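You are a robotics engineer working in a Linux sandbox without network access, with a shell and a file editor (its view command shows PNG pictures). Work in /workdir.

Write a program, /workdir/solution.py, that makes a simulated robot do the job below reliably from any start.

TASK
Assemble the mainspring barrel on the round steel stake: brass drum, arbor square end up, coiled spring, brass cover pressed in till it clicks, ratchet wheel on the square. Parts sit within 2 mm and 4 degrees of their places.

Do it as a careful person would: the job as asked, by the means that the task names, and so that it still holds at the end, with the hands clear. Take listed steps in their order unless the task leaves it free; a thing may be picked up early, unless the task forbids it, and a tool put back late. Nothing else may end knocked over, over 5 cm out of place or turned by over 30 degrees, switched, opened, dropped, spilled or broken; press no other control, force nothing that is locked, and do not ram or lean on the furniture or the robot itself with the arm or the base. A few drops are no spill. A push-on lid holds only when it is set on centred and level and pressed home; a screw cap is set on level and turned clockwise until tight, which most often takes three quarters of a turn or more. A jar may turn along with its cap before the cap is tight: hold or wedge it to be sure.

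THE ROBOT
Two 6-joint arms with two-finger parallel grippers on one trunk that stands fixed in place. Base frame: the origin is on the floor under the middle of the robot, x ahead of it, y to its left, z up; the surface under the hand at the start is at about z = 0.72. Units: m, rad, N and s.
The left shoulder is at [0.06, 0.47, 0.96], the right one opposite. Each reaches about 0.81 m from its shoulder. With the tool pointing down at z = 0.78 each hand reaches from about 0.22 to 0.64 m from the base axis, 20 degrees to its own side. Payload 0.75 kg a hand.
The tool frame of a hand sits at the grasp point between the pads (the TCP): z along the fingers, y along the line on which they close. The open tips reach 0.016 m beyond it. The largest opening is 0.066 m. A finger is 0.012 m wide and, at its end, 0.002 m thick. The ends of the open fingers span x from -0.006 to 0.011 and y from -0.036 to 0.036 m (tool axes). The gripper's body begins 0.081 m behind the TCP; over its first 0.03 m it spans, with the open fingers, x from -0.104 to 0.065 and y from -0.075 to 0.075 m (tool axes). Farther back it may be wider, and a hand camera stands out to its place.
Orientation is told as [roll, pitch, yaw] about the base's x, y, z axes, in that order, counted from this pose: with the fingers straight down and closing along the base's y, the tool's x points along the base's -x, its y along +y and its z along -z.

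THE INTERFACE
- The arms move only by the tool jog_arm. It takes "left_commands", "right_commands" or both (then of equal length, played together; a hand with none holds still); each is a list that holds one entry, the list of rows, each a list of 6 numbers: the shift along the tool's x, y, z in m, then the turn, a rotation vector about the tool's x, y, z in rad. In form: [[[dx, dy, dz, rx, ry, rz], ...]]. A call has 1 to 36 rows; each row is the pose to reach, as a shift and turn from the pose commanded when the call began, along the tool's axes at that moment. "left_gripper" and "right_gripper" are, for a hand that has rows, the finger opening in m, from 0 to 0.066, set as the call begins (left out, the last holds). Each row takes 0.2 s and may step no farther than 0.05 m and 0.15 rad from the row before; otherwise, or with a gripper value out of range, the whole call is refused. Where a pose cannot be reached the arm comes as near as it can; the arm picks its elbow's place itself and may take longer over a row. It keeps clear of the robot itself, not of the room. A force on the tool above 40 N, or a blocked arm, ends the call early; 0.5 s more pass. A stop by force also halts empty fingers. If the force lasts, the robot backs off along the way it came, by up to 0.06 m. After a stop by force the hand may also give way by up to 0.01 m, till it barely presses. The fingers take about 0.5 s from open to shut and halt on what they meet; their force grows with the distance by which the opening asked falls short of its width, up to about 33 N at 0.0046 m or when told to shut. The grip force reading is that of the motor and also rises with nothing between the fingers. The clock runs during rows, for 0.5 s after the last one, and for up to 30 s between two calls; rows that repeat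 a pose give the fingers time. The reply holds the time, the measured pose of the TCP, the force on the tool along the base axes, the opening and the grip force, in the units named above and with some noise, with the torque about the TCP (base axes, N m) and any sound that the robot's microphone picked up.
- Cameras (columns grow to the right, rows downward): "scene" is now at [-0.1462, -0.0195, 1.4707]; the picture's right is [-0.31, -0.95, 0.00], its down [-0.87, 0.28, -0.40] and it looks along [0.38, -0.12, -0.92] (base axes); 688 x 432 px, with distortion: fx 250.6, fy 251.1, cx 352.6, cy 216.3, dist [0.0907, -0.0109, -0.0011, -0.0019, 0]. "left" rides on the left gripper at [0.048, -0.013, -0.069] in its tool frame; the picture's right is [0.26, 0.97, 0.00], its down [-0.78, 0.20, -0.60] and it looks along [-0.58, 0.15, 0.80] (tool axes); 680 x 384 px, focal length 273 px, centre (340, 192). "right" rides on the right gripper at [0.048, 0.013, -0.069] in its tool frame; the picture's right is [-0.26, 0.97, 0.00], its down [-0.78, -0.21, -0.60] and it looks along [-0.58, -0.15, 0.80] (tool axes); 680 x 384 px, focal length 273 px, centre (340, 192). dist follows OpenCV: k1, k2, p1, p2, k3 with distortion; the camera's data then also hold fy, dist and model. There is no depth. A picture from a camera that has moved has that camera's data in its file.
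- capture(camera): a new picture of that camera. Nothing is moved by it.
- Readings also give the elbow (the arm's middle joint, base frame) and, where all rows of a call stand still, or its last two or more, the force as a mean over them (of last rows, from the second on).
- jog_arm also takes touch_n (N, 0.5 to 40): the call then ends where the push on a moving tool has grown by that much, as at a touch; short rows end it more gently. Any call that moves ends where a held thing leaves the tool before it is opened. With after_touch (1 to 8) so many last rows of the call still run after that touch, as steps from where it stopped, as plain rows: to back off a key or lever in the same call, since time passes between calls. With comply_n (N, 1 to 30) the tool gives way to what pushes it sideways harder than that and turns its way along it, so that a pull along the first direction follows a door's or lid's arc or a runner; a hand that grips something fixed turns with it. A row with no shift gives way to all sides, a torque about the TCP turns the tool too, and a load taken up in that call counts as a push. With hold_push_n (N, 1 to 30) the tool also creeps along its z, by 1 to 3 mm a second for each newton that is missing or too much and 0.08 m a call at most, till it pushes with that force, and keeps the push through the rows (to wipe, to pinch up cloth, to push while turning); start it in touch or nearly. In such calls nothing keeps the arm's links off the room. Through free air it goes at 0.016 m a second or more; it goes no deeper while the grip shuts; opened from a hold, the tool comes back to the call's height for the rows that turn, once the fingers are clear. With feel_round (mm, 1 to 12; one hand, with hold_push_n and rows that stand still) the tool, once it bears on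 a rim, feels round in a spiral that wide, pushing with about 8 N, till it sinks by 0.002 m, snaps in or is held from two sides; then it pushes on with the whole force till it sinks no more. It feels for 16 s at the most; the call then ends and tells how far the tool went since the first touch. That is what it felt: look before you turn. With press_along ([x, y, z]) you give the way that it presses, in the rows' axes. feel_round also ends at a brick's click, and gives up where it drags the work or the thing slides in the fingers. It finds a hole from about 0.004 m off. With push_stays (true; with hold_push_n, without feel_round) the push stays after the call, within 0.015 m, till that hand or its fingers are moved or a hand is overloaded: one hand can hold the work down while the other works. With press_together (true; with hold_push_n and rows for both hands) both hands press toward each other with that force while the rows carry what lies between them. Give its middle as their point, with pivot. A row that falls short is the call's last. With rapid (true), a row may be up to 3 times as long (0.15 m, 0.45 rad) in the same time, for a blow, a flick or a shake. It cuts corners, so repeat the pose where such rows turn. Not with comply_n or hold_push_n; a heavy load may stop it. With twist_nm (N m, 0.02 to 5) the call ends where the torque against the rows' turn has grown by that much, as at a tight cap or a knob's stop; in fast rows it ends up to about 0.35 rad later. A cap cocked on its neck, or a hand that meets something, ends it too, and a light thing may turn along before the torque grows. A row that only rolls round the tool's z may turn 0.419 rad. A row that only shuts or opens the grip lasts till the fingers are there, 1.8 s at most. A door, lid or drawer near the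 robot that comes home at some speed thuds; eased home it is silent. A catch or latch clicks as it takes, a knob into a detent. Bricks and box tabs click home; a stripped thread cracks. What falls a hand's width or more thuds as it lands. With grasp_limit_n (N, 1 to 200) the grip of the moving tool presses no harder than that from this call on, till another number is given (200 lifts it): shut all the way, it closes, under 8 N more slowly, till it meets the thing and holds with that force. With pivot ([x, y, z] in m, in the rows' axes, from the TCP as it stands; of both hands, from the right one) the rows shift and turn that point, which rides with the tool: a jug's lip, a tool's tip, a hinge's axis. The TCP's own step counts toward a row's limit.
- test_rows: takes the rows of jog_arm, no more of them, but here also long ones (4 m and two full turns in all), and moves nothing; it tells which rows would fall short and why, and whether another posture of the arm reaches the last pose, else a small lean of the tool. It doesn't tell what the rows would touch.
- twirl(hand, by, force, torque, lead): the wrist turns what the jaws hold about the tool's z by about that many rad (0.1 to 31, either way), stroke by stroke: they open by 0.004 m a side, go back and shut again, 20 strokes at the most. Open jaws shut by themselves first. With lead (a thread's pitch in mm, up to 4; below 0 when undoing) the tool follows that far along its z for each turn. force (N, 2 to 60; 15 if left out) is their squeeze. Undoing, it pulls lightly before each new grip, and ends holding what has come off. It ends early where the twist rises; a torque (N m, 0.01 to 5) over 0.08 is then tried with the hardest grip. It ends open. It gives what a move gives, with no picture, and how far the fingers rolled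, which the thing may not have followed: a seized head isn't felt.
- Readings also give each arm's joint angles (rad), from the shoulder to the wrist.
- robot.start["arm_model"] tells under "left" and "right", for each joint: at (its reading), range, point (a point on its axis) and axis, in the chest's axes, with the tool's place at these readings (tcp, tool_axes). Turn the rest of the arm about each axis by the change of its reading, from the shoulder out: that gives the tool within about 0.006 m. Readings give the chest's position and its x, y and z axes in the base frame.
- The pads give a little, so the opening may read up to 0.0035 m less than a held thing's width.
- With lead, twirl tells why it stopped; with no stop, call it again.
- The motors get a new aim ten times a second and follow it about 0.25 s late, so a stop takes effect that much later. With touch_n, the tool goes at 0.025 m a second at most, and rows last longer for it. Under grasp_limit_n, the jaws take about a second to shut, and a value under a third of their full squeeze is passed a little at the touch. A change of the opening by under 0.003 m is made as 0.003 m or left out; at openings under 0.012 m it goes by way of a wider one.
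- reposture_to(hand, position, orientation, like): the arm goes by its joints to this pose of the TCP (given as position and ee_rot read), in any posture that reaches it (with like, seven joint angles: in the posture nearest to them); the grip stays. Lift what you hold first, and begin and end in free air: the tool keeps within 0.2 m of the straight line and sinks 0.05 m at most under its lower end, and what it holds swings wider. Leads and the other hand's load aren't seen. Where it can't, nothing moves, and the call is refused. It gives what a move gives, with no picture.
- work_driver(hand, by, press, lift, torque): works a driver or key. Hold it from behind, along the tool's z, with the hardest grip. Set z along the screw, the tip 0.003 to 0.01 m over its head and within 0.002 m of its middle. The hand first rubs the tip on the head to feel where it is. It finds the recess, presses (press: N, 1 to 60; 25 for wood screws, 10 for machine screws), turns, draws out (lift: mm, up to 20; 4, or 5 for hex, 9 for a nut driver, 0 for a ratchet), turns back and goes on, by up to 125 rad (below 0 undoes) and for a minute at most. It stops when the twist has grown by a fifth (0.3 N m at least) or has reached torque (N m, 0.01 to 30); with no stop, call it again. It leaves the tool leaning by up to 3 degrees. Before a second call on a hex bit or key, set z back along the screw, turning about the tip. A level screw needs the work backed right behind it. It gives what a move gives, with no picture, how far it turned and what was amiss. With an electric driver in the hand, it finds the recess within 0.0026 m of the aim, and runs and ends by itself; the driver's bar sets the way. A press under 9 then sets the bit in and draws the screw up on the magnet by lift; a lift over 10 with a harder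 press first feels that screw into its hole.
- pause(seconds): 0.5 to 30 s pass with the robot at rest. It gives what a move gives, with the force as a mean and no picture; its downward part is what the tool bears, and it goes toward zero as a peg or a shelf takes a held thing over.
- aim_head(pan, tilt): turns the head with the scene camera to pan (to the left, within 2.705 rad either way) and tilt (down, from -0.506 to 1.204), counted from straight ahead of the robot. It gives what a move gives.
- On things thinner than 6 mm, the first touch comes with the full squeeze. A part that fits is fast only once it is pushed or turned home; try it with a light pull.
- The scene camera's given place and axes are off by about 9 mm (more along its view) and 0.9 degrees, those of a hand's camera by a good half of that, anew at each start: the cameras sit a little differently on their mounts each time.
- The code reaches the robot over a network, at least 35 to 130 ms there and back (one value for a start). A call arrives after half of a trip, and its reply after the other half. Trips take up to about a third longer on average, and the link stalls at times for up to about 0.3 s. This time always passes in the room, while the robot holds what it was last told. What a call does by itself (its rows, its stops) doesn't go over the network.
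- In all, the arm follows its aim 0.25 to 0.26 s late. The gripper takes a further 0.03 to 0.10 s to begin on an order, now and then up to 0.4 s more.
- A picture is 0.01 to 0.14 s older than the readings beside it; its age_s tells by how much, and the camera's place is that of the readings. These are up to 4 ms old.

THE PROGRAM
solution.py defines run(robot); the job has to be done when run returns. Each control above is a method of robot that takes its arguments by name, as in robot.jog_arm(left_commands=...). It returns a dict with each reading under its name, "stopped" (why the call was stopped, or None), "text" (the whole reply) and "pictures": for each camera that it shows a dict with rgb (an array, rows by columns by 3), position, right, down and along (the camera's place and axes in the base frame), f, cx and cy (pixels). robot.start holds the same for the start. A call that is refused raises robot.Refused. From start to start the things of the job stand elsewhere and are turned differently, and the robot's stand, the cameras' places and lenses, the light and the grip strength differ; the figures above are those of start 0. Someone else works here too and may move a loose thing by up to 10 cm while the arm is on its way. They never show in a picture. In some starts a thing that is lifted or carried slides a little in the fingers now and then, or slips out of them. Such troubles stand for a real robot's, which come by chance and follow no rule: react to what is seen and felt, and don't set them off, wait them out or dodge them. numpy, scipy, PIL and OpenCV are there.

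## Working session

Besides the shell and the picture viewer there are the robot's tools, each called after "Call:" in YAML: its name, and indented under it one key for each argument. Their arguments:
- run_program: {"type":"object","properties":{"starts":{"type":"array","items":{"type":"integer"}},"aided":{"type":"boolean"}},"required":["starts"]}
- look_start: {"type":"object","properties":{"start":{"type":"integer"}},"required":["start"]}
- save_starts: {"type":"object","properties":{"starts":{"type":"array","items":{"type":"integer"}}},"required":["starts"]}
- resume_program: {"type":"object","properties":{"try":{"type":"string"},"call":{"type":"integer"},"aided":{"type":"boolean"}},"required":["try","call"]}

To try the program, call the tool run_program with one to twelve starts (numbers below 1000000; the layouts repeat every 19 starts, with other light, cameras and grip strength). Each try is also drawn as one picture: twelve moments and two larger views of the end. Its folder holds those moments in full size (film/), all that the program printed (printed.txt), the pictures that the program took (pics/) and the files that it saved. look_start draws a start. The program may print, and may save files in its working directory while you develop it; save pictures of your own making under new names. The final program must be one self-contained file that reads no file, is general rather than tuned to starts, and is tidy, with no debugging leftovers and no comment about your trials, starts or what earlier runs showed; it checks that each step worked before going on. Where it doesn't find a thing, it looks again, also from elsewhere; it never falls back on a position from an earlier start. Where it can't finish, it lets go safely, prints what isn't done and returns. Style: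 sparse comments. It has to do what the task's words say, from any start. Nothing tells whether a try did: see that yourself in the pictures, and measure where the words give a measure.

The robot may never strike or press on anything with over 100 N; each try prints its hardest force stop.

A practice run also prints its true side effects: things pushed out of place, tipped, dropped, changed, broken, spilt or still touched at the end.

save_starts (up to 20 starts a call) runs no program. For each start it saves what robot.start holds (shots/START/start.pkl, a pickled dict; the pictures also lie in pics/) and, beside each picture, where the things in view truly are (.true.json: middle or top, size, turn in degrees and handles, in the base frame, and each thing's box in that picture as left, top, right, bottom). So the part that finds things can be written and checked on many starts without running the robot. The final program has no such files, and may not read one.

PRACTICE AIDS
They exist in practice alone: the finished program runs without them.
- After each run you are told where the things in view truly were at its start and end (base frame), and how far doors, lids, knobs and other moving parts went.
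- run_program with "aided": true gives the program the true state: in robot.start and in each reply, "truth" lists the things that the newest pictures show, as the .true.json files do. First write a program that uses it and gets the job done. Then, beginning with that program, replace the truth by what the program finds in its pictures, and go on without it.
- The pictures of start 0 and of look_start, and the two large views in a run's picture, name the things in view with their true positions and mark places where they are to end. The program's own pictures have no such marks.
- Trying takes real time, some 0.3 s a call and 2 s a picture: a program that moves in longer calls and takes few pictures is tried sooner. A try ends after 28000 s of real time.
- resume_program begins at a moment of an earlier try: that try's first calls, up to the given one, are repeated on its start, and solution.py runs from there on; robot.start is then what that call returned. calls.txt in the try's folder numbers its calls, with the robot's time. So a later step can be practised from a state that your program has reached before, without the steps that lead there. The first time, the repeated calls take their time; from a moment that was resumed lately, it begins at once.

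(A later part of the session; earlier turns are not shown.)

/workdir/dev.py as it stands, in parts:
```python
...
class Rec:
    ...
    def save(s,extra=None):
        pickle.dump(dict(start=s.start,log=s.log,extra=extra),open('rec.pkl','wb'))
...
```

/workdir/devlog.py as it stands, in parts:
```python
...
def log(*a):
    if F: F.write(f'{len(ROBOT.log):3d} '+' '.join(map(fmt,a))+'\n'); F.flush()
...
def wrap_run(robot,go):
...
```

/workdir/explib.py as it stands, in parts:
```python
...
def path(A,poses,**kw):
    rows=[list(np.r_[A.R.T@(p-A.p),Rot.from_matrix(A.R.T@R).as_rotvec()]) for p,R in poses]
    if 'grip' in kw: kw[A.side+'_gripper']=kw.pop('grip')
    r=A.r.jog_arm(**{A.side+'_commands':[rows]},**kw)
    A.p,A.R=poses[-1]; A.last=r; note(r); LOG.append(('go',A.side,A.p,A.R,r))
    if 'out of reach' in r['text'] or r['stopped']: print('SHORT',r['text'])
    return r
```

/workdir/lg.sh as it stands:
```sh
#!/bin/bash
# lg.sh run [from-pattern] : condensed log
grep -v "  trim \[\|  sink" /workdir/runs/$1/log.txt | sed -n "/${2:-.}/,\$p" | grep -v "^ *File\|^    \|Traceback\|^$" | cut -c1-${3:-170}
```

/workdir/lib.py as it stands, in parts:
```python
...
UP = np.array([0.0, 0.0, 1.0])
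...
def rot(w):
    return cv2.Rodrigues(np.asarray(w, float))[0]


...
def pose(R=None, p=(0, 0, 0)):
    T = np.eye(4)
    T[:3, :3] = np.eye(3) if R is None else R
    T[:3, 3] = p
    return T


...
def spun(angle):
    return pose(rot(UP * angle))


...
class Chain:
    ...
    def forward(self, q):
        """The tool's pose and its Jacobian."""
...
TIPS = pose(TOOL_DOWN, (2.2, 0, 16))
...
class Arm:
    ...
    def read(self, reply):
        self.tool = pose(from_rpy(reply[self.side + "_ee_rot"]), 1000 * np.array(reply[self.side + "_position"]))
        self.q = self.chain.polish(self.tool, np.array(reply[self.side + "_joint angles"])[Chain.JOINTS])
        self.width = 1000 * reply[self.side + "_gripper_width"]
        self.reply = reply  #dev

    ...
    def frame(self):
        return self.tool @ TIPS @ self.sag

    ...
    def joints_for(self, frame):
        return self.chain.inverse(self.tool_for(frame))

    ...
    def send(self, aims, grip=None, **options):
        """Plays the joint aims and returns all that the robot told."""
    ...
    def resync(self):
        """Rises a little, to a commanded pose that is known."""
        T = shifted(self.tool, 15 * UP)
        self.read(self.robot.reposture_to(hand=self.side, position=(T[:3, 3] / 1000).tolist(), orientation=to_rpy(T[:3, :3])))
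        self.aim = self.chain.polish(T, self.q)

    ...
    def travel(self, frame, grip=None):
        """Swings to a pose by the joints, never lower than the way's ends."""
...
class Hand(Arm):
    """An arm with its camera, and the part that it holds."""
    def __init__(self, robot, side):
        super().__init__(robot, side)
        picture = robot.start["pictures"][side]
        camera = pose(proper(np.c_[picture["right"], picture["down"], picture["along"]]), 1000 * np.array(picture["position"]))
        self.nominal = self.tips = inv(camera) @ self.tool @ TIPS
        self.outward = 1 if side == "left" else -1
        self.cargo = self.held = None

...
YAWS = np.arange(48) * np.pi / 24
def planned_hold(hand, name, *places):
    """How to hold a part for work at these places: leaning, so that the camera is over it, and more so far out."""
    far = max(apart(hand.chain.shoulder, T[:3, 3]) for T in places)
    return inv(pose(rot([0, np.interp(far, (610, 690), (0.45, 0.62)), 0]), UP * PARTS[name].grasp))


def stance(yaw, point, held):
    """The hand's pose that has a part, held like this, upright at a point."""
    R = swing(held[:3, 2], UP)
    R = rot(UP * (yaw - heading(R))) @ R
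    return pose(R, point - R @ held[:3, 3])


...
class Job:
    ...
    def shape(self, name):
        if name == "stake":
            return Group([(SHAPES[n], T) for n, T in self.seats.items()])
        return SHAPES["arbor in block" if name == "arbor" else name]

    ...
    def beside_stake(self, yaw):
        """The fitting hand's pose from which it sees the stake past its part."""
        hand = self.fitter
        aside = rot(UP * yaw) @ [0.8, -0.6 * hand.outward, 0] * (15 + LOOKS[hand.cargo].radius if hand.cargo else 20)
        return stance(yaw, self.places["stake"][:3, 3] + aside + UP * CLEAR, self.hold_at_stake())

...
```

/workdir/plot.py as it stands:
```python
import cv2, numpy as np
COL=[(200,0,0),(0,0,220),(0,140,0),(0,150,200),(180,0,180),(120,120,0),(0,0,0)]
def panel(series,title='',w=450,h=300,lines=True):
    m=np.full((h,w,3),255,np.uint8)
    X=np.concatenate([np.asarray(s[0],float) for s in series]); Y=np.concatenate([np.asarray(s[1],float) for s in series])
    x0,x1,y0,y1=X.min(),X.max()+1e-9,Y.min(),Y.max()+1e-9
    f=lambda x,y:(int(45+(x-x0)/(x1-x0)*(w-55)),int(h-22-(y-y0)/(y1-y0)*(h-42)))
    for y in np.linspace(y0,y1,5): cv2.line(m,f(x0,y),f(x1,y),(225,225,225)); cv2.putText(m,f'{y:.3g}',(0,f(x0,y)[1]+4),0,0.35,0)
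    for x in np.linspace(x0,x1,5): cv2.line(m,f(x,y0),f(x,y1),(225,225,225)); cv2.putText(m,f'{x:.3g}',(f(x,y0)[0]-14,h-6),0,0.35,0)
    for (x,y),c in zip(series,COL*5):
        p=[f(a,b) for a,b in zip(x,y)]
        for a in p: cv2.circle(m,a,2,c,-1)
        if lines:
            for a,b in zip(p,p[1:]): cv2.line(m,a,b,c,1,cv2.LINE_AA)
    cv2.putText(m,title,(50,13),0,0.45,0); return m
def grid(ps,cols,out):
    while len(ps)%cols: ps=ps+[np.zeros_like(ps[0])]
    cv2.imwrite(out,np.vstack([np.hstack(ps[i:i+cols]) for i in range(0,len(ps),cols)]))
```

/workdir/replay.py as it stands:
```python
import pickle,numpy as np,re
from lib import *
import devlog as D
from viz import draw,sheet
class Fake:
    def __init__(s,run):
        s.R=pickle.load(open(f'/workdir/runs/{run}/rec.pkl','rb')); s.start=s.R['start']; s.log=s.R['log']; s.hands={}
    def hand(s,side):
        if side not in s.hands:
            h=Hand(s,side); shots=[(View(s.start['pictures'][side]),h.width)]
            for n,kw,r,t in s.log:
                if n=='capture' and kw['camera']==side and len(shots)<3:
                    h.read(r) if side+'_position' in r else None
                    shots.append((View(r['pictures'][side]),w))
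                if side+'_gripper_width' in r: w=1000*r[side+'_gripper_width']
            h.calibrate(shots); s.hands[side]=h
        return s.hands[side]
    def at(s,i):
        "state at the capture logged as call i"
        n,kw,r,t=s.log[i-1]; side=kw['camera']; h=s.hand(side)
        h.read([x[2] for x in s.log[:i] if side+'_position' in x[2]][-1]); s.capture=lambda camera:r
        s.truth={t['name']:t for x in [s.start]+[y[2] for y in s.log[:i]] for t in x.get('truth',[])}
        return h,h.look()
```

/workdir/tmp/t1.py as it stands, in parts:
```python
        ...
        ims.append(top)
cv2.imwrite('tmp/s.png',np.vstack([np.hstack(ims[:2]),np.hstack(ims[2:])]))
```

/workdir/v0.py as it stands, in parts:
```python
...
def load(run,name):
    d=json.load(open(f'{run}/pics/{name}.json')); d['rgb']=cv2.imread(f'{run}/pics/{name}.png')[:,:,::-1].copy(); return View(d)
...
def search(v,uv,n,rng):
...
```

```bash
cd /workdir; ./lg.sh 017_start10 "===== arbor" 150 | grep -v "seat \|arbor alone\|yaw left" | head -n 50
```

```text
 59 ===== arbor
 62 refind arbor 1.90 d [13.4 3.1 -3.0] sag [-2.9 0.6 3.1] at [411.7 195.4 727.0]
 65 refind arbor 1.94 d [0.6 -0.4 -0.2] sag [-3.0 0.4 3.0] at [412.3 195.0 726.9]
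 67 refind arbor 1.93 d [0.1 -0.1 0.2] sag [-3.0 0.3 3.0] at [412.3 194.9 727.1]
 73   trim end [-0.5 -0.0 -0.9]
 74 gripped 12.60 [-0.5 0.1 22.0] 28.80
 77 held arbor 1.53 [-0.1 -0.0 22.4] tilt [-31.3 0.3] spin 3.07 w 12.60
 80 held arbor 1.31 [-0.2 -0.0 23.2] tilt [-32.2 0.4] spin 7.32 w 12.60
 80 refind stake 1.37 d [-0.2 -1.6 0.3] sag [-0.6 3.5 4.4] at [517.7 -5.1 714.5]
 83 held arbor 1.23 [-0.2 -0.0 22.4] tilt [-32.3 -0.6] spin 4.41 w 12.60
 83 refind stake 1.37 d [-1.0 1.6 0.2] sag [-0.6 3.5 4.4] at [516.6 -3.4 714.6]
 91   trim end [-2.3 1.2 -4.3]
 94 down [1.2 -2.3 28.7] lag [-2.4 47.4 -13.1 4.5 22.0 -2.6] [3.0, -3.6, -2.3]
 96 stirred [0.4 -1.8 27.6] lag [1.1 39.5 7.9 -1.8 0.7 0.0] [-1.9, 0.6, -2.0]
 98 stirred [2.1 -0.6 29.8] lag [-1.1 35.6 8.0 -6.5 2.4 4.1] [-2.6, 1.4, -1.3]
100 stirred [2.0 -0.9 29.8] lag [-1.1 32.8 15.5 -0.9 -6.6 -2.5] [-0.6, 1.7, -2.1]
102 stirred [4.0 -0.9 33.2] lag [-2.4 31.5 6.0 -7.6 2.2 5.3] [3.3, -3.0, -1.5]
104 stirred [2.3 -1.7 33.2] lag [-0.9 31.0 6.3 -3.7 5.8 1.9] [-4.4, 3.4, -1.0]
106 stirred [4.4 -2.5 34.7] lag [-1.8 30.2 6.0 -2.5 -2.8 1.0] [6.5, -6.1, -0.8]
108 stirred [4.8 -2.4 35.5] lag [-1.5 29.1 5.2 -6.6 -1.7 2.9] [6.7, -4.8, -0.8]
108 TROUBLE Trouble('the arbor did not go in')
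113 held arbor 1.08 [0.2 -0.5 24.2] tilt [-32.4 -4.5] spin 5.17 w 12.20
113 refind stake 1.42 d [2.2 -0.7 -0.1] sag [-0.9 3.1 4.3] at [518.8 -4.2 714.5]
116 held arbor 1.21 [-0.5 0.1 21.3] tilt [-38.4 -0.4] spin 12.86 w 12.20
116 refind stake 1.48 d [-1.6 0.1 0.7] sag [-0.9 3.1 4.3] at [517.2 -4.1 715.0]
123 down [2.1 -2.2 30.3] lag [2.3 47.8 -8.4 -6.6 8.5 7.3] [8.0, -6.8, -3.3]
125 stirred [0.1 -0.7 29.2] lag [2.5 42.0 6.8 -1.1 2.3 -1.8] [-0.4, -1.1, -2.7]
127 stirred [5.3 0.1 33.0] lag [-2.3 38.3 5.1 -2.3 -6.6 -2.8] [2.4, -2.7, -2.6]
129 stirred [4.4 -0.5 33.7] lag [-1.2 37.0 5.0 -1.5 -3.9 0.2] [2.4, -1.5, -2.2]
131 stirred [5.3 -0.4 35.1] lag [-3.6 35.2 5.0 5.6 -3.4 -5.4] [2.9, -2.4, -2.8]
133 stirred [4.6 0.4 35.0] lag [-2.3 33.3 6.9 -4.6 -0.9 -0.3] [4.8, -4.8, -1.6]
135 stirred [5.9 -0.3 36.4] lag [-3.6 33.0 5.5 1.7 -4.8 -0.0] [4.5, -4.5, -1.0]
137 stirred [5.0 -0.5 36.1] lag [-2.1 31.5 9.2 1.7 -6.5 -4.3] [5.6, -3.9, -2.1]
137 TROUBLE Trouble('the arbor did not go in')
142 held arbor 1.24 [-0.4 0.1 22.1] tilt [-39.7 -0.5] spin 14.56 w 12.20
142 refind stake 1.37 d [-0.3 -3.2 -0.2] sag [-0.9 3.6 4.3] at [516.8 -7.3 714.9]
145 held arbor 1.12 [-0.6 0.2 21.2] tilt [-39.5 -0.5] spin 22.51 w 12.20
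145 refind stake 1.27 d [-2.2 1.1 -0.1] sag [-0.9 3.5 4.3] at [514.6 -6.2 714.7]
153   trim end [-0.7 0.4 -1.1]
157 down [-1.2 0.1 22.1] lag [-1.2 50.8 7.1 -1.2 -0.9 -3.7] [8.1, -6.0, -4.6]
159 end [0.1 -2.4 20.0] lag [4.0 -0.3 16.0 -4.3 5.3 -3.9] [-10.7, 8.1, 7.4]
165 refind stake 1.49 d [1.7 0.7 1.1] sag [0.8 3.9 5.3] at [516.3 -5.4 715.8]
165 ===== spring
167 yaw right 1.31 cost 0.14 [0.7 1.1 1.0 -0.3 1.5 -0.6]
169 refind spring 1.84 d [9.8 0.0 1.2] sag [0.0 0.0 0.0] at [478.2 -204.7 721.2]
170 yaw right 1.31 cost -0.95 [0.7 1.1 0.9 -0.3 1.5 -0.6]
172 refind spring 1.79 d [2.9 1.1 0.6] sag [-0.0 -0.0 -0.0] at [481.1 -203.6 721.9]
174 refind spring 1.73 d [-0.1 0.6 1.2] sag [0.0 -0.0 0.0] at [481.1 -202.9 723.1]
180   trim end [1.1 0.2 1.4]
181 gripped 39.80 [0.9 -0.4 12.7] 29.00
```

```bash
cd /workdir && awk '$1>=77 && $1<=94' runs/017_start10/log.txt | grep -v "seat\|held\|refind" | cut -c1-150; awk '$1>=146 && $1<=159' runs/017_start10/log.txt | cut -c1-150;  grep "yaw left" runs/017_start10/log.txt | head -n 3
```

```text
 78 yaw left 1.96 cost -0.77 [0.7 1.0 1.0 0.4 0.7 2.3]
 83   trim [1.0 -2.4 3.5] lag [-2.8 12.5 8.1 -0.3 9.7 -2.1]
 84   trim [-1.3 1.5 -2.2] lag [1.4 11.7 7.6 -4.2 0.5 0.5]
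 85   trim [2.1 -1.9 3.6] lag [-2.4 51.3 -5.7 -2.8 12.3 -1.2]
 86   trim [-2.1 1.7 -6.9] lag [1.4 24.6 -17.9 -6.4 8.2 2.9]
 87   trim [-2.1 2.4 -6.9] lag [-0.2 60.9 -20.0 -4.9 14.1 -1.0]
 88   trim [-2.2 2.5 -6.5] lag [-3.0 63.1 -19.6 -3.7 15.6 -0.2]
 89   trim [-2.0 2.0 -4.7] lag [-3.4 62.5 -15.0 -2.4 13.9 -0.8]
 90   trim [-2.3 2.4 -6.4] lag [-4.5 53.9 -2.9 1.3 1.2 -5.6]
 91   trim end [-2.3 1.2 -4.3]
 93   sink [0.6 -0.7 5.3] 3.21 lag [-0.7 43.6 5.9 -0.8 -0.9 -1.8]
 94   sink [1.3 -2.1 6.0] 5.95 lag [-2.4 47.4 -13.1 4.5 22.0 -2.6]
 94 down [1.2 -2.3 28.7] lag [-2.4 47.4 -13.1 4.5 22.0 -2.6] [3.0, -3.6, -2.3]
146   trim [0.5 -1.5 0.3] lag [-0.8 9.4 15.4 -1.7 -5.4 4.1]
147   trim [-0.2 -1.4 -0.1] lag [4.3 13.3 5.0 -10.8 3.5 9.9]
148   trim [-0.4 -1.3 0.0] lag [3.3 13.3 5.8 1.3 -4.1 -2.2]
149   trim [0.4 -0.8 0.0] lag [2.0 13.9 5.4 7.5 -4.8 -11.0]
150   trim [-0.4 0.4 -0.6] lag [1.9 13.8 5.6 6.1 -1.7 -10.4]
151   trim [-0.4 0.9 -1.0] lag [-2.6 14.6 3.3 -1.4 9.1 -2.8]
152   trim [-0.7 0.5 -1.0] lag [-3.8 14.7 3.1 -2.2 9.9 -1.5]
153   trim end [-0.7 0.4 -1.1]
155   sink [0.0 0.1 5.3] 0.50 lag [-3.6 7.1 -0.2 1.0 4.7 -4.7]
156   sink [-0.5 -0.2 0.6] -0.59 lag [-2.8 10.3 -5.4 -5.4 11.3 2.4]
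157   sink [-1.3 0.1 -0.6] -0.63 lag [-1.2 50.8 7.1 -1.2 -0.9 -3.7]
157 down [-1.2 0.1 22.1] lag [-1.2 50.8 7.1 -1.2 -0.9 -3.7] [8.1, -6.0, -4.6]
158   sink [-0.8 -1.3 5.9] 2.18 lag [2.0 3.6 20.8 10.5 -0.6 -16.7]
159   sink [0.1 -2.3 5.3] 5.35 lag [4.0 -0.3 16.0 -4.3 5.3 -3.9]
159 end [0.1 -2.4 20.0] lag [4.0 -0.3 16.0 -4.3 5.3 -3.9] [-10.7, 8.1, 7.4]
 13 yaw left 1.96 cost 0.77 [0.7 1.1 0.8 0.4 0.7 2.4]
 22 yaw left 1.31 cost 0.12 [0.5 0.9 1.3 0.6 0.9 1.3]
 25 yaw left 1.31 cost -0.98 [0.5 1.0 1.1 0.6 1.0 1.4]
```

```bash
cd /workdir && cat > mv.py <<'EOF'
import pickle,sys,numpy as np
np.set_printoptions(precision=1,suppress=True,linewidth=200,formatter={'float':lambda v:f'{v:6.1f}'})
R=pickle.load(open(f'runs/{sys.argv[1]}/rec.pkl','rb')); a,b=map(int,sys.argv[2:4]); last=None
for side,i,q0,aim0,aims,q1 in R['extra']:
    if a<=i<=b:
        r=R['log'][i-1][2]; raw=np.array(r[side+'_joint angles'])[[0,1,3,4,5,6]]
        print(i,len(aims),'daim',1000*(aims[-1]-aim0)[:5],'dq',1000*(q1-q0)[:5],'lag',1000*(q1-aims[-1])[:5],'raw-q',1000*(raw-q1)[1:3])
EOF
python3 mv.py 017_start10 82 94
```

```text
82 10 daim [   0.2   60.7   10.2   26.1  -78.6] dq [  -0.3   72.4  -16.5   19.5  -56.9] lag [  -2.8   12.5    8.1   -0.3    9.7] raw-q [  -0.3    1.8]
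84 2 daim [  -6.5    7.7    0.0    0.0   23.4] dq [  -2.3    6.9   -0.5   -3.9   14.2] lag [   1.4   11.7    7.6   -4.2    0.5] raw-q [  -0.2    2.3]
85 2 daim [   4.0  -40.5    0.0    0.0  -13.4] dq [   0.2   -0.9  -13.3    1.4   -1.5] lag [  -2.4   51.3   -5.7   -2.8   12.3] raw-q [   0.8   -1.4]
86 2 daim [  -4.5   46.3    0.0    0.0   28.0] dq [  -0.8   19.7  -12.2   -3.6   23.8] lag [   1.4   24.6  -17.9   -6.4    8.2] raw-q [   0.1   -0.1]
87 2 daim [   0.0  -35.6    0.0    0.0   -0.8] dq [  -1.6    0.7   -2.0    1.5    5.2] lag [  -0.2   60.9  -20.0   -4.9   14.1] raw-q [  -0.6    0.9]
88 2 daim [   2.5   -3.0    0.0    0.0   -0.1] dq [  -0.3   -0.9    0.3    1.1    1.3] lag [  -3.0   63.1  -19.6   -3.7   15.6] raw-q [   0.3    0.6]
89 2 daim [   0.7   -4.1    0.0    0.0   -2.8] dq [   0.4   -4.7    4.7    1.4   -4.5] lag [  -3.4   62.5  -15.0   -2.4   13.9] raw-q [   0.9   -1.1]
90 2 daim [   1.0    6.1    0.0    0.0    0.1] dq [  -0.1   -2.4   12.0    3.6  -12.6] lag [  -4.5   53.9   -2.9    1.3    1.2] raw-q [  -1.6    2.9]
91 2 daim [   1.1   -9.0    0.0    0.0  -12.3] dq [   2.9   -4.1    1.5   -5.3   -3.0] lag [  -2.7   58.8   -1.4   -4.0   10.4] raw-q [  -0.5    1.4]
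93 4 daim [   3.8    1.2   29.1  -11.1  -46.7] dq [   5.9  -14.0   36.4   -7.9  -58.0] lag [  -0.7   43.6    5.9   -0.8   -0.9] raw-q [  -0.5    1.0]
94 3 daim [   3.3   -4.4   20.6   -4.6  -32.9] dq [   1.6   -0.6    1.6    0.6  -10.0] lag [  -2.4   47.4  -13.1    4.5   22.0] raw-q [   0.1    3.4]
```

```bash
cd /workdir && cat > tmp/t3.py <<'EOF'
import pickle,glob,numpy as np,sys
sys.path.insert(0,'/workdir')
from plot import *
rows=[]
for f in glob.glob('runs/01[4-9]*/rec.pkl'):
    R=pickle.load(open(f,'rb'))
    for side,i,q0,aim0,aims,q1 in R['extra']:
        if len(aims)==2 and np.all(aims[:,2]==aim0[2]) and side=='left':
            rows.append(np.r_[1000*(aims[-1]-aim0),1000*(q1-q0),1000*(q0-aim0),q0,int(f.split('start')[1].split('/')[0]),i])
A=np.array(rows); np.save('tmp/trims.npy',A); print(A.shape)
np.set_printoptions(precision=2,suppress=True,linewidth=200)
X=np.c_[np.ones(len(A)),A[:,[0,1,3,4]],np.abs(A[:,1]),A[:,[13,14,16]]]
for j in (2,):
    co=np.linalg.lstsq(X,A[:,6+j],rcond=None)[0]; print(co,A[:,6+j].std(),(A[:,6+j]-X@co).std())
big=A[np.abs(A[:,8])>6]
for r in big[:28]: print(r[24:].astype(int),'daim',r[[0,1,3,4]].round(),'dq',r[6:11].round(),'lag0',r[12:17].round(),'q',r[20:23].round(1))
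EOF
python3 tmp/t3.py
```

```text
(434, 26)
[ 1.58 -0.04  0.03 -0.    0.07  0.02 -0.   -0.29 -0.01] 5.132575204901931 4.466878403343512
[10 85] daim [  4. -41.   0. -13.] dq [  0.  -1. -13.   1.  -2.] lag0 [ 1. 12.  8. -4.  1.] q [0.9 0.3 0.8]
[10 86] daim [-5. 46.  0. 28.] dq [ -1.  20. -12.  -4.  24.] lag0 [-2. 51. -6. -3. 12.] q [0.9 0.3 0.8]
[10 90] daim [1. 6. 0. 0.] dq [ -0.  -2.  12.   4. -13.] lag0 [ -3.  62. -15.  -2.  14.] q [0.9 0.3 0.8]
[ 10 147] daim [-5.  0.  0.  7.] dq [ -0.   4. -10.  -9.  16.] lag0 [-1.  9. 15. -2. -5.] q [1.1 0.5 0.6]
[ 10 222] daim [  0.  10.   0. -10.] dq [  0.  18. -17.  -1.   3.] lag0 [-1. 12. 12.  4. -4.] q [ 0.7 -0.3  1.1]
[ 10 225] daim [-0.  0.  0.  0.] dq [-1. -3.  6.  5. -6.] lag0 [ 2. 17.  0. -5.  3.] q [ 0.7 -0.3  1. ]
[ 10 227] daim [ -1. -40.   0.   9.] dq [ -1.   3. -27.   4.  28.] lag0 [ 4. 16.  5. -1. -0.] q [ 0.7 -0.3  1. ]
[ 10 228] daim [ 1. 57.  0.  0.] dq [  0.  15.  14.  -1. -16.] lag0 [  3.  59. -22.   3.  19.] q [ 0.7 -0.3  1. ]
[ 10 256] daim [0. 6. 0. 0.] dq [ -0.  13. -18.   1.  17.] lag0 [ -1.   9.  22.  -3. -10.] q [ 0.6 -0.2  1.1]
[ 10 285] daim [ 2.  9.  0. -9.] dq [ 4. 10. -6. -3. -7.] lag0 [-2.  7. 18.  4. -3.] q [ 0.9 -0.3  0.9]
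[ 10 289] daim [ 0. 14.  0. 13.] dq [-1.  9. 10. -6. -6.] lag0 [  2.  17. -16.   8.  21.] q [ 1.  -0.4  0.7]
[ 10 296] daim [-5. 48.  0. 15.] dq [-4. -0. 15. -4.  6.] lag0 [-3. 53. -1.  6.  1.] q [ 1.  -0.4  0.7]
[ 10 442] daim [ -0. -11.   0. -25.] dq [ -1.   9. -36.   3.  -5.] lag0 [  1.  -8.  48.  -2. -21.] q [ 0.6 -0.6  1.2]
[ 10 444] daim [0. 1. 0. 1.] dq [ 0. -0. 10.  0.  0.] lag0 [ -4.   5.   8.   3. -10.] q [ 0.6 -0.6  1.2]
[ 10 446] daim [  0. -50.   0.   9.] dq [ -4. -19.  11.   2.  -2.] lag0 [ 2.  7. 14.  2. -1.] q [ 0.6 -0.6  1.2]
[ 10 447] daim [ 5. 42.  0.  0.] dq [  3.  -1.  28.  -6. -11.] lag0 [ -2.  39.  25.   4. -12.] q [ 0.6 -0.6  1.2]
[ 10 449] daim [ 0. 53.  0. 15.] dq [ 1. 13. -9. -2. 14.] lag0 [  1.  41.  41.   0. -12.] q [ 0.6 -0.6  1.1]
[  7 111] daim [ -4. -48.   0.  -9.] dq [ -1. -15.  13.   6. -23.] lag0 [ 3.  9.  8. -4.  2.] q [0.9 0.4 0.9]
[  7 124] daim [ 0. 52.  0. -9.] dq [  1.   6.   9.   0. -11.] lag0 [ 2. 48. -5.  0.  4.] q [ 1.3 -0.1  1.4]
[  7 128] daim [  0.   6.   0. -22.] dq [  0.  13. -12.  -0.  -2.] lag0 [  3.   2.  20.  -1. -13.] q [ 1.3 -0.1  1.4]
[  7 130] daim [  6. -44.   0. -10.] dq [ 2. -0. -7.  1. -1.] lag0 [ 2.  8.  9. -1. -2.] q [ 1.3 -0.1  1.4]
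[  7 160] daim [ 0. -0.  0.  7.] dq [ 0.  5. -8. -1.  5.] lag0 [ 4.  1. 14.  4. -5.] q [ 1.2 -0.2  1.3]
[  7 172] daim [  6. -45.   0.  -2.] dq [-1. -3. -8.  2.  2.] lag0 [ 2. 12.  2.  1.  3.] q [ 1.3 -0.2  1.5]
[  7 176] daim [ 1.  0.  0. -7.] dq [  0.  -6.   7.  -1. -15.] lag0 [ 4. 47.  1.  1.  4.] q [ 1.3 -0.2  1.5]
[ 9 46] daim [-6.  0.  0. -8.] dq [ -2.   2.  10.  -4. -16.] lag0 [-2. 10.  0.  8.  7.] q [ 1.  -0.5  1.2]
[  9 120] daim [ -3.   0.   0. -21.] dq [ -5.   7. -19.   3.  -5.] lag0 [  5.   6.  22.  -2. -11.] q [ 1.  -0.5  1.3]
[  9 126] daim [5. 1. 0. 2.] dq [ 2. 10. -9. -0. 13.] lag0 [ 1.  7.  7.  6. -4.] q [ 1.  -0.5  1.3]
[  9 127] daim [  1. -38.   0.   0.] dq [  2.  -1. -10.   0.   8.] lag0 [-3. 16. -2.  6.  7.] q [ 1.  -0.5  1.3]
```

```bash
cd /workdir && cp solution.py tmp/sol_dev.py && cat > solution.py <<'EOF'
import sys; sys.path.insert(0,'/workdir')
import lib, devlog as D
from lib import *
def go(r):
    h=Hand(r,'left'); h.resync()
    q=np.array([0.7,0.85,0.8,0.4,0.8,2.3]); T=h.chain.forward(q)[0]@TIPS
    h.travel(T); D.log('at',h.frame[:3,3])
    def show(tag): D.log(tag,'lag',1000*(h.q-h.aim),'p',h.frame[:3,3]-T[:3,3])
    for i in range(8): h.send([h.aim]*2); show('zero')
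    for i in range(3): h.read(r.pause(seconds=1)); show('pause')
    for i in range(8): h.send([h.aim+[0,0,0,0,0,0.001*(-1)**i]]*2); show('tiny')
    for i in range(8): h.send([h.aim+[0,0.03*(-1)**i,0,0,0,0]]*2); show('j1')
    for i in range(8): h.send(list(np.linspace(h.aim,h.aim+[0,0.03*(-1)**i,0,0,0,0],7)[1:])); show('j1slow')
def run(robot): D.wrap_run(robot,go)
EOF
```

```text
(no output)
```

Call:
run_program:
  starts: [10]

```text
start 10: the program ran to its end; ended at 48 s after 37 calls; force stops 0; side effects: none; picture: runs/018_start10/film.png
truly, at the start (base frame, m): toothed barrel drum middle [0.499, 0.107, 0.731], turned 75.0 degrees; barrel arbor middle [0.412, 0.192, 0.758], turned -80.0 degrees; coiled mainspring middle [0.48, -0.199, 0.727], turned 126.0 degrees; ratchet wheel middle [0.452, -0.096, 0.726], turned -6.0 degrees; barrel cover middle [0.573, -0.094, 0.725], turned 116.0 degrees; arbor block middle [0.412, 0.192, 0.731], turned -80.0 degrees; round steel stake middle [0.52, 0.0, 0.735], turned -90.0 degrees
truly, at the end (base frame, m): toothed barrel drum middle [0.499, 0.107, 0.731], turned 75.0 degrees; barrel arbor middle [0.412, 0.192, 0.758], turned -80.0 degrees; coiled mainspring middle [0.48, -0.199, 0.727], turned 126.0 degrees; ratchet wheel middle [0.452, -0.096, 0.726], turned -6.0 degrees; barrel cover middle [0.573, -0.094, 0.725], turned 116.0 degrees; round steel stake middle [0.52, 0.0, 0.735], turned -90.0 degrees; socket switch middle [0.678, -0.016, 0.751], turned to -12.0 degrees (shut -12.0, open 12.0); solder reel middle [0.645, 0.105, 0.732], turned 90.0 degrees; arbor block middle [0.412, 0.192, 0.731], turned -80.0 degrees; soldering iron rest middle [0.77, 0.13, 0.736], turned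 90.0 degrees; steel parts tray middle [0.66, 0.225, 0.729], turned 92.0 degrees; orange lighter middle [0.823, -0.164, 0.725], turned -174.0 degrees
truly, parts that move: socket switch turns from -12 (shut) to 12 (open) degrees: -12 at the start, -12 to -12 on the way, -12 at the end
```

```bash
cd /workdir && cp tmp/sol_dev.py solution.py; cut -c1-110 runs/018_start10/log.txt
```

```text
  2 at [556.6 -30.1 933.4]
  3 zero lag [1.2 9.1 17.1 4.6 4.8 -12.6] p [-1.5 -0.2 -3.5]
  4 zero lag [1.7 9.0 16.8 2.3 3.4 -10.5] p [-1.3 -0.3 -3.3]
  5 zero lag [0.5 10.1 14.0 5.3 6.3 -12.7] p [-1.1 -0.2 -3.0]
  6 zero lag [0.2 9.9 14.3 0.6 5.0 -6.3] p [-0.3 0.5 -3.1]
  7 zero lag [0.2 10.7 12.5 0.2 6.0 -5.7] p [-0.2 0.4 -3.0]
  8 zero lag [0.8 10.2 13.1 -2.1 4.2 -3.6] p [-0.1 0.3 -2.8]
  9 zero lag [0.9 10.9 11.3 -2.5 5.1 -3.1] p [-0.0 0.2 -2.7]
 10 zero lag [0.5 10.6 12.4 0.1 3.2 -4.9] p [0.1 0.0 -2.6]
 11 pause lag [0.6 11.1 11.6 -0.3 3.1 -5.2] p [0.2 -0.1 -2.6]
 12 pause lag [0.8 11.4 10.4 -0.7 3.9 -4.5] p [0.2 -0.2 -2.4]
 13 pause lag [0.8 12.3 9.1 -0.9 4.3 -4.3] p [0.3 -0.3 -2.5]
 14 tiny lag [0.8 12.3 9.1 -0.9 4.3 -5.3] p [0.3 -0.3 -2.5]
 15 tiny lag [0.8 12.8 8.0 -1.9 4.4 -2.7] p [0.5 -0.3 -2.5]
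 16 tiny lag [0.7 13.2 6.9 -2.1 5.0 -3.5] p [0.6 -0.3 -2.4]
 17 tiny lag [0.7 13.2 6.9 -2.1 5.0 -2.5] p [0.6 -0.3 -2.4]
 18 tiny lag [0.6 13.7 6.3 -2.0 5.2 -3.6] p [0.7 -0.3 -2.5]
 19 tiny lag [0.7 14.9 4.3 -2.4 5.8 -2.0] p [0.8 -0.5 -2.6]
 20 tiny lag [0.6 14.6 5.3 -2.1 5.3 -3.5] p [0.8 -0.4 -2.7]
 21 tiny lag [0.5 15.1 4.5 -2.1 5.7 -2.4] p [0.9 -0.4 -2.7]
 22 j1 lag [0.2 8.5 7.3 3.2 1.6 -6.7] p [0.2 -0.2 -19.6]
 23 j1 lag [0.1 37.6 15.3 -2.9 -1.8 -1.4] p [0.2 1.2 -22.4]
 24 j1 lag [-0.0 7.7 22.2 5.4 -7.1 -10.3] p [-0.5 0.9 -24.3]
 25 j1 lag [0.2 37.0 20.8 2.4 0.9 -7.0] p [-1.5 1.4 -24.3]
 26 j1 lag [0.7 7.1 12.9 -8.0 4.3 9.4] p [-0.3 1.6 -22.0]
 27 j1 lag [0.8 38.0 13.1 -0.3 3.0 -1.4] p [-0.8 0.6 -22.1]
 28 j1 lag [0.1 8.1 12.5 0.1 3.7 -2.1] p [-0.5 0.9 -22.0]
 29 j1 lag [-0.6 36.2 13.6 3.2 5.5 -4.4] p [-0.8 1.1 -21.2]
 30 j1slow lag [-0.3 7.7 13.2 -4.0 3.4 1.3] p [0.0 1.7 -22.2]
 31 j1slow lag [-1.2 37.8 -12.1 -10.6 10.3 7.3] p [3.5 0.3 -12.5]
 32 j1slow lag [-0.7 7.3 15.0 -4.6 -7.6 2.3] p [1.8 1.4 -21.4]
 33 j1slow lag [-0.8 36.1 11.8 -3.1 -0.6 3.9] p [1.1 1.3 -19.9]
 34 j1slow lag [0.1 7.1 15.4 -8.3 -3.4 4.4] p [1.0 1.8 -22.2]
 35 j1slow lag [0.0 41.4 -2.8 -1.0 7.6 -0.5] p [1.0 -0.4 -18.2]
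 36 j1slow lag [-0.3 12.5 1.5 0.9 3.0 -1.3] p [1.1 -0.2 -20.2]
 37 j1slow lag [-0.2 42.0 0.5 -2.9 10.9 1.3] p [0.3 0.5 -20.6]
 37 real 31.95
```

```bash
cd /workdir && cat > ins.py <<'EOF'
import sys,re,glob
for f in sorted(sum([glob.glob(f'runs/{p}*/log.txt') for p in sys.argv[1:]],[])):
    part=None; out={}; last=''; ntr=0
    for l in open(f):
        w=l.split()
        if '=====' in l: part=w[2]; out[part]=''
        elif part and 'trim' in l: last=re.search(r'\[(.*?)\]',l).group(1); ntr+=1
        elif part and 'refind' in l: ntr=0
        elif part and ' down ' in l: out[part]+=f" t{ntr}({last})d{re.search(r'([-0-9.]+)\]',l).group(1)}"
        elif part and 'stirred' in l: out[part]+='s'
        elif part and 'TROUBLE' in l: out[part]+='!'
    print(f.split('/')[1][4:],' |'.join(v for k,v in out.items()))
EOF
python3 ins.py 014 015_start16 017
```

```text
start0  t9(-0.9 2.3 -1.2)d26.2 | t9(0.2 -0.5 1.0)d27.7s | t2(0.1 -0.0 0.0)d43.4 | t2(-0.1 0.3 0.6)d68.4
start16  t5(-0.4 0.2 -1.1)d25.9 | t9(0.2 0.7 -0.1)d29.1ss | t3(-0.0 0.3 0.4)d42.6 | t3(-0.1 0.3 -0.4)d67.5
start9  t4(0.2 0.4 -0.9)d25.6 | t5(-0.4 0.2 -0.4)d21.5 | t9(-0.2 0.9 -0.7)d41.6 | t9(1.4 -0.5 1.0)d66.1
start16 ! t9(0.5 0.4 -0.0)d25.4 | t7(-0.1 -0.2 1.0)d27.5s | t4(0.0 -0.4 0.7)d42.2 | t4(-0.1 -0.4 0.7)d66.3 | t9(0.7 0.4 -0.1)d68.3
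start1 ! t2(0.1 -0.3 0.9)d26.4 | t7(-0.2 0.2 -0.8)d21.0 | t9(-0.1 -0.2 -1.1)d40.5 | t3(0.4 0.1 0.3)d70.9 | t9(-0.3 1.2 -3.7)d68.3
start10  t8(0.1 0.3 -1.0)d25.7 | t9(-2.3 1.2 -4.3)d28.7sssssss! t5(0.2 0.2 0.8)d30.3sssssss! t9(-0.7 0.4 -1.1)d22.1 | t9(-0.1 0.7 1.1)d55.3sssssss! t2(-0.1 0.5 -0.6)d45.2sssssss! t9(-0.5 4.9 -3.1)d42.4 | t9(0.3 0.7 -0.2)d65.5 | t9(2.2 -3.9 7.0)d74.8s
start2  t3(0.1 0.4 -0.9)d26.0 | t9(-1.0 0.7 -1.9)d24.0 |! t9(0.0 -0.2 0.4)d41.6 | t1(0.4 0.1 1.1)d67.4 | t7(-0.3 -0.0 -0.5)d69.2
start3 ! t9(-0.6 -0.3 0.1)d25.8 | t3(0.2 0.4 -0.8)d22.7 | t9(-1.5 0.4 -0.4)d42.7 | t9(0.6 -1.4 -1.0)d66.6 |! t6(-0.2 0.4 0.9)d66.4
start5 !!!! t8(-0.2 0.2 1.2)d29.1sss | t6(0.2 -0.3 0.9)d28.2s |! t4(-0.2 -0.3 0.2)d39.6 | t2(0.4 -0.2 0.2)d68.5 |!!!!
start7  t9(0.3 -0.7 0.7)d26.0 | t9(-1.4 1.3 -1.2)d22.6 | t9(0.3 -0.2 0.5)d41.7 | t7(-0.3 -0.2 0.8)d67.3 |!!!!
```

```bash
cd /workdir && ./lg.sh 017_start5 . 130 | sed -n '9,24p'; echo ...; ./lg.sh 017_start5 "===== spring" 130 | sed -n '1,14p' | grep -v "yaw\|refind spring"; echo ...;  ./lg.sh 017_start5 "===== ratchet" 130 | head -n 12; echo; ./lg.sh 017_start7 "===== ratchet" 130 | head -n 14; echo;  ./lg.sh 017_start3 "===== ratchet" 130 | head -n 12
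```

```text
 13 yaw left 3.67 cost 0.23 [0.8 1.0 1.0 -0.5 1.1 -1.6]
 15 refind stake 1.92 d [6.0 -2.9 4.8] sag [4.2 -4.2 2.0] at [526.2 98.9 724.8]
 17 refind stake 1.82 d [-1.3 0.7 1.8] sag [4.3 -4.1 2.0] at [524.9 99.6 726.6]
 19 refind stake 0.45 d [0.0 0.0 0.0] sag [4.3 -4.1 2.0] at [524.9 99.6 726.6]
 19 ===== drum
 23 yaw left 3.93 cost 1.09 [0.7 1.1 1.0 -0.6 1.2 -1.5]
 25 refind drum 1.68 d [13.3 53.1 16.7] sag [2.7 -4.6 1.2] at [573.4 259.1 736.7]
 26 yaw left 4.19 cost 0.02 [0.6 1.0 1.0 -0.6 1.3 -1.3]
 28 refind drum 1.87 d [-13.4 10.8 -9.5] sag [3.8 -4.8 1.7] at [560.0 269.9 727.2]
 29 yaw left 0.92 cost 0.20 [0.2 1.1 0.9 0.5 1.4 0.9]
 31 refind drum 1.71 d [-10.3 0.4 -14.2] sag [-2.9 3.2 -1.5] at [549.6 270.4 713.0]
 32 yaw left 0.79 cost 2.88 [0.3 1.1 0.8 0.3 1.5 1.0]
 34 refind drum 1.61 d [0.7 2.1 2.9] sag [-3.3 2.6 -1.7] at [550.3 272.4 715.9]
 36 refind drum 1.62 d [-0.1 0.3 0.3] sag [-2.7 2.3 -1.4] at [550.2 272.8 716.2]
 41 gripped 52.80 [0.1 0.4 13.1] 33.20
 44 held drum 1.53 [0.4 0.4 13.1] tilt [-25.6 0.6] spin -48.18 w 52.80
...
145 ===== spring
157 gripped 41.30 [-0.2 0.3 10.6] 33.10
159 TOLD ['stopped in row 1 (left hand): the held thing left the tool; the commanded pose is now the measured one']
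160 TROUBLE Trouble('the left arm stopped short: stopped in row 1 (left hand): the held thing left the tool; the commanded pose is
...
240 ===== ratchet
241 yaw left 2.75 cost 1.04 [1.0 1.1 0.9 -0.6 0.7 -2.2]
243 refind ratchet 1.29 d [12.6 0.2 -1.0] sag [7.2 1.1 3.7] at [512.1 -20.6 719.0]
244 yaw left 2.62 cost 0.82 [0.9 1.1 0.9 -0.5 0.8 -2.5]
246 refind ratchet 2.02 d [-2.9 3.1 2.4] sag [6.2 0.6 3.1] at [509.2 -17.5 721.4]
248 refind ratchet 2.12 d [-0.9 -0.4 -1.5] sag [6.5 1.1 3.3] at [508.3 -17.9 719.9]
254   trim end [-1.3 1.2 -0.5]
255 gripped 13.50 [-1.3 0.8 6.9] 33.40
258 held ratchet 1.90 [-2.0 1.2 6.9] tilt [-31.8 0.2] spin -145.82 w 13.50
258 TROUBLE Trouble('no pose of the hand reaches there')
258 TROUBLE Trouble('no pose of the hand reaches there')
258 TROUBLE Trouble('no pose of the hand reaches there')

195 ===== ratchet
200 yaw left 0.00 cost 0.16 [1.1 1.0 1.0 0.4 1.2 0.9]
202 refind ratchet 0.81 d [0.0 0.0 0.0] sag [5.1 3.1 -1.2] at [248.2 -34.5 720.0]
202 refind ratchet 0.81 d [0.0 0.0 0.0] sag [5.1 3.1 -1.2] at [248.2 -34.5 720.0]
202 TROUBLE Lost('the ratchet was not found')
205 survey ratchet [250.1 -34.4 720.0] 0.12 (array([265., -30., 726.]), 0, -122.0)
209 yaw left 0.79 cost 0.52 [1.1 0.8 1.4 0.5 0.7 1.5]
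211 refind ratchet 0.97 d [0.0 0.0 0.0] sag [5.1 3.1 -1.2] at [250.1 -34.4 720.0]
211 refind ratchet 0.97 d [0.0 0.0 0.0] sag [5.1 3.1 -1.2] at [250.1 -34.4 720.0]
211 TROUBLE Lost('the ratchet was not found')
214 survey ratchet [473.3 322.1 720.0] 0.08 (array([265., -30., 726.]), 0, -122.0)
215 yaw left 0.26 cost 0.26 [0.2 0.9 1.4 0.3 1.2 0.4]
217 refind ratchet 0.38 d [0.0 0.0 0.0] sag [5.1 3.1 -1.2] at [473.3 322.1 720.0]
217 refind ratchet 0.54 d [0.0 0.0 0.0] sag [5.1 3.1 -1.2] at [473.3 322.1 720.0]

226 ===== ratchet
228 yaw right 5.50 cost 0.22 [0.6 1.1 1.0 0.5 1.2 1.2]
230 refind ratchet 1.49 d [10.9 6.5 -5.8] sag [-1.9 1.2 -0.9] at [457.2 -67.1 714.2]
231 yaw right 5.50 cost -0.99 [0.6 1.1 0.9 0.5 1.2 1.2]
233 refind ratchet 2.20 d [-0.3 -1.7 2.9] sag [-2.4 1.4 -1.2] at [456.8 -68.8 717.2]
235 refind ratchet 2.32 d [0.2 -0.2 0.2] sag [-2.6 1.4 -1.2] at [457.0 -69.1 717.4]
241   trim end [-0.7 -1.1 -3.5]
242 gripped 0.00 [-0.2 -1.4 3.5] 25.70
242 TROUBLE Trouble('the ratchet was not gripped')
247 yaw right 5.11 cost 0.05 [0.6 0.9 1.2 0.5 0.9 1.5]
249 refind ratchet 1.41 d [-9.8 8.3 -5.0] sag [-3.2 0.5 -1.5] at [446.4 -61.6 715.0]
250 yaw right 5.11 cost -0.99 [0.7 0.9 1.3 0.6 0.8 1.5]
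```

```bash
cd /workdir && cat > crop.py <<'EOF'
import sys,pickle,cv2,numpy as np
# crop.py out scale run:call[:x0,y0,x1,y1] ...
ims=[];C={}
for a in sys.argv[3:]:
    p=a.split(':'); R=C.setdefault(p[0],None) or pickle.load(open(f'runs/{p[0]}/rec.pkl','rb')); C[p[0]]=R
    im=list(R['log'][int(p[1])-1][2]['pictures'].values())[0]['rgb'][...,::-1]
    x0,y0,x1,y1=map(int,p[2].split(',')) if len(p)>2 else (170,60,510,384)
    im=cv2.resize(im[y0:y1,x0:x1],None,fx=float(sys.argv[2]),fy=float(sys.argv[2]),interpolation=cv2.INTER_CUBIC).copy()
    cv2.putText(im,p[0][4:]+':'+p[1],(2,12),0,.4,(255,0,255)); ims.append(im)
n=int(sys.argv[1]); H=max(i.shape[0] for i in ims); W=max(i.shape[1] for i in ims)
ims=[np.pad(i,((0,H-i.shape[0]),(0,W-i.shape[1]),(0,0))) for i in ims]+[np.zeros((H,W,3),np.uint8)]*(-len(ims)%n)
cv2.imwrite('tmp/s.png',np.vstack([np.hstack(ims[i:i+n]) for i in range(0,len(ims),n)]))
EOF
./lg.sh 017_start5 . 120 | sed -n '25,42p' | grep "stake"; python3 crop.py 3 1 017_start5:47 017_start7:202 017_start7:211 017_start3:235 017_start3:249 017_start5:258; python3 - <<'EOF'
import pickle,numpy as np
R=pickle.load(open('runs/017_start3/rec.pkl','rb'))
for i in (235,249):
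    print([(t['centre'],t['tilt']) for t in R['log'][i-1][2]['truth'] if 'ratchet' in t['name']])
EOF
awk '$1>=235 && $1<=242' runs/017_start3/log.txt | cut -c1-100
```

```text
 48 refind stake 0.80 d [0.0 0.0 0.0] sag [-2.7 2.3 -1.4] at [524.9 99.6 726.6]
 48 refind stake 0.80 d [0.0 0.0 0.0] sag [-2.7 2.3 -1.4] at [524.9 99.6 726.6]
 48 TROUBLE Lost('the stake was not found')
 51 survey stake [524.2 95.4 720.0] 0.10 (array([520., 100., 735.]), 0, -90.0)
 54 refind stake 0.27 d [0.0 0.0 0.0] sag [-2.7 2.3 -1.4] at [524.2 95.4 720.0]
 54 refind stake 0.28 d [0.0 0.0 0.0] sag [-2.7 2.3 -1.4] at [524.2 95.4 720.0]
 54 TROUBLE Lost('the stake was not found')
 58 survey stake [250.1 188.7 720.0] 0.04 (array([520., 100., 735.]), 0, -90.0)
 62 refind stake 0.72 d [0.0 0.0 0.0] sag [-2.7 2.3 -1.4] at [250.1 188.7 720.0]
 62 refind stake 0.72 d [0.0 0.0 0.0] sag [-2.7 2.3 -1.4] at [250.1 188.7 720.0]
 62 TROUBLE Lost('the stake was not found')
 65 survey stake [203.1 324.0 720.0] 0.03 (array([520., 100., 735.]), 0, -90.0)
[([0.455, -0.07, 0.726], 0)]
[([0.447, -0.062, 0.726], 0)]
235 refind ratchet 2.32 d [0.2 -0.2 0.2] sag [-2.6 1.4 -1.2] at [457.0 -69.1 717.4]
235   trim [1.3 0.8 4.7] lag [2.8 12.9 -7.3 -8.6 6.6 7.9]
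236   trim [-1.6 -0.3 -1.2] lag [2.7 7.8 -1.0 -3.0 3.1 -0.1]
237   trim [-0.6 -0.1 -1.6] lag [2.6 54.5 -1.1 -1.2 3.4 -0.1]
238   trim [-0.9 -0.3 -1.1] lag [3.1 57.0 -0.9 -3.2 5.7 3.3]
239   trim [0.3 0.9 2.9] lag [3.4 52.4 2.6 -2.0 2.5 3.5]
240   trim [0.6 0.5 2.5] lag [2.1 4.0 1.7 -0.8 3.0 -2.9]
241   trim end [-0.7 -1.1 -3.5]
242 gripped 0.00 [-0.2 -1.4 3.5] 25.70
242 TROUBLE Trouble('the ratchet was not gripped')Traceback (most recent call last):
  File "/workdir/crop.py", line 6, in <module>
    im=list(R['log'][int(p[1])-1][2]['pictures'].values())[0]['rgb'][...,::-1]
       ~~~~~~~~~~~~~~~~~~~~~~~~~~~~~~~~~~~~~~~~~~~~~~~~~~~^^^
IndexError: list index out of range
```

View /workdir/tmp/s.png

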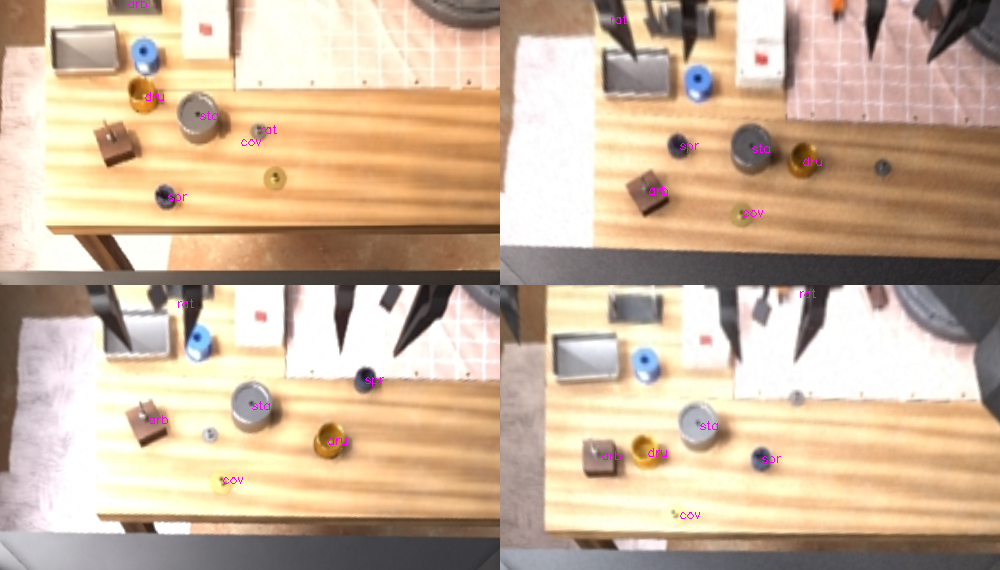

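```bash
cd /workdir && python3 crop.py 3 0.9 017_start5:48 017_start5:54 017_start7:202 017_start7:211 017_start3:235 017_start3:249
```

```text
(no output)
```

View /workdir/tmp/s.png

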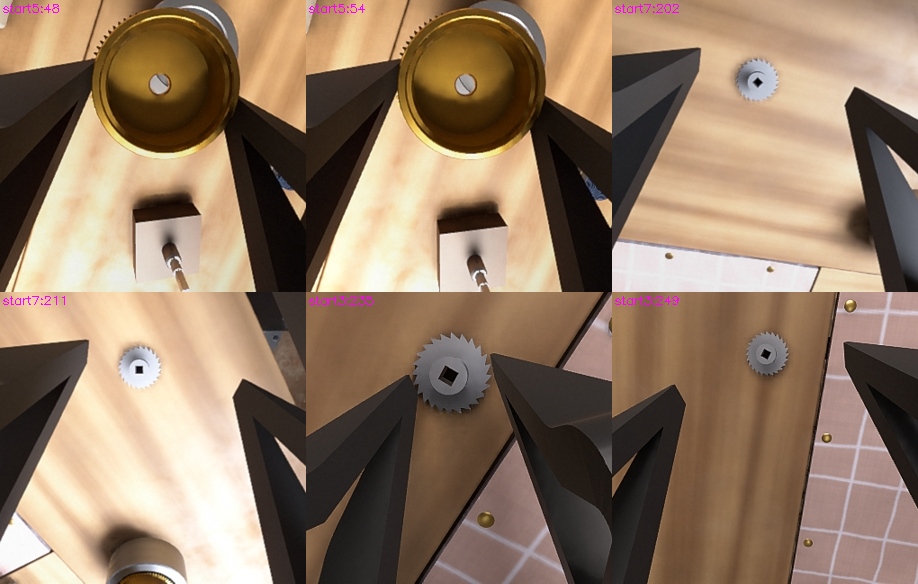

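```bash
cd /workdir && cat > tmp/t4.py <<'EOF'
import sys; sys.path.insert(0,'/workdir')
from replay import *
import glob
job=pickle.load(open(glob.glob('runs/017_start5/ck_ratchet*')[0],'rb'))
h=job.fitter; h.sag=pose(rot(np.radians([6.5,1.1,3.3]))); h.cargo='ratchet'; h.held=planned_hold(h,'ratchet',job.places['ratchet'])@spun(np.radians(-145))
print(job.places['stake'][:3,3],job.stake_yaw)
for yaw in YAWS[::3]:
    print(round(yaw,2),h.joints_for(job.beside_stake(yaw)),h.joints_for(stance(yaw,job.places['stake'][:3,3]+UP*57,h.held)))
print(h.chain.range.T)
EOF
python3 tmp/t4.py
```

```text
[528.03  99.3  724.  ] 3.272492347489368
0.0 None None
0.39 None None
0.79 None [0.48 1.18 0.55 0.55 1.48 1.17]
1.18 [0.44 0.96 0.88 0.57 1.21 1.41] [0.49 0.94 1.04 0.6  1.06 1.36]
1.57 [0.47 0.75 1.27 0.58 0.83 1.68] [0.53 0.8  1.31 0.61 0.73 1.67]
1.96 [0.54 0.63 1.5  0.43 0.54 2.16] [0.6  0.73 1.46 0.42 0.47 2.21]
2.36 None None
2.75 [ 0.76  0.61  1.55 -0.56  0.58 -2.39] [ 0.78  0.76  1.4  -0.56  0.59 -2.37]
3.14 [ 0.85  0.7   1.38 -0.63  0.89 -1.95] [ 0.84  0.86  1.19 -0.62  0.9  -1.98]
3.53 [ 0.89  0.87  1.05 -0.58  1.24 -1.68] [ 0.86  1.04  0.84 -0.58  1.26 -1.73]
3.93 None None
4.32 None None
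4.71 None None
5.11 None None
5.5 None None
5.89 None None
[[-3.05 -1.82  0.03 -3.05 -1.83 -3.05]
 [ 3.05  1.22  3.11  3.05  2.2   3.05]]
```

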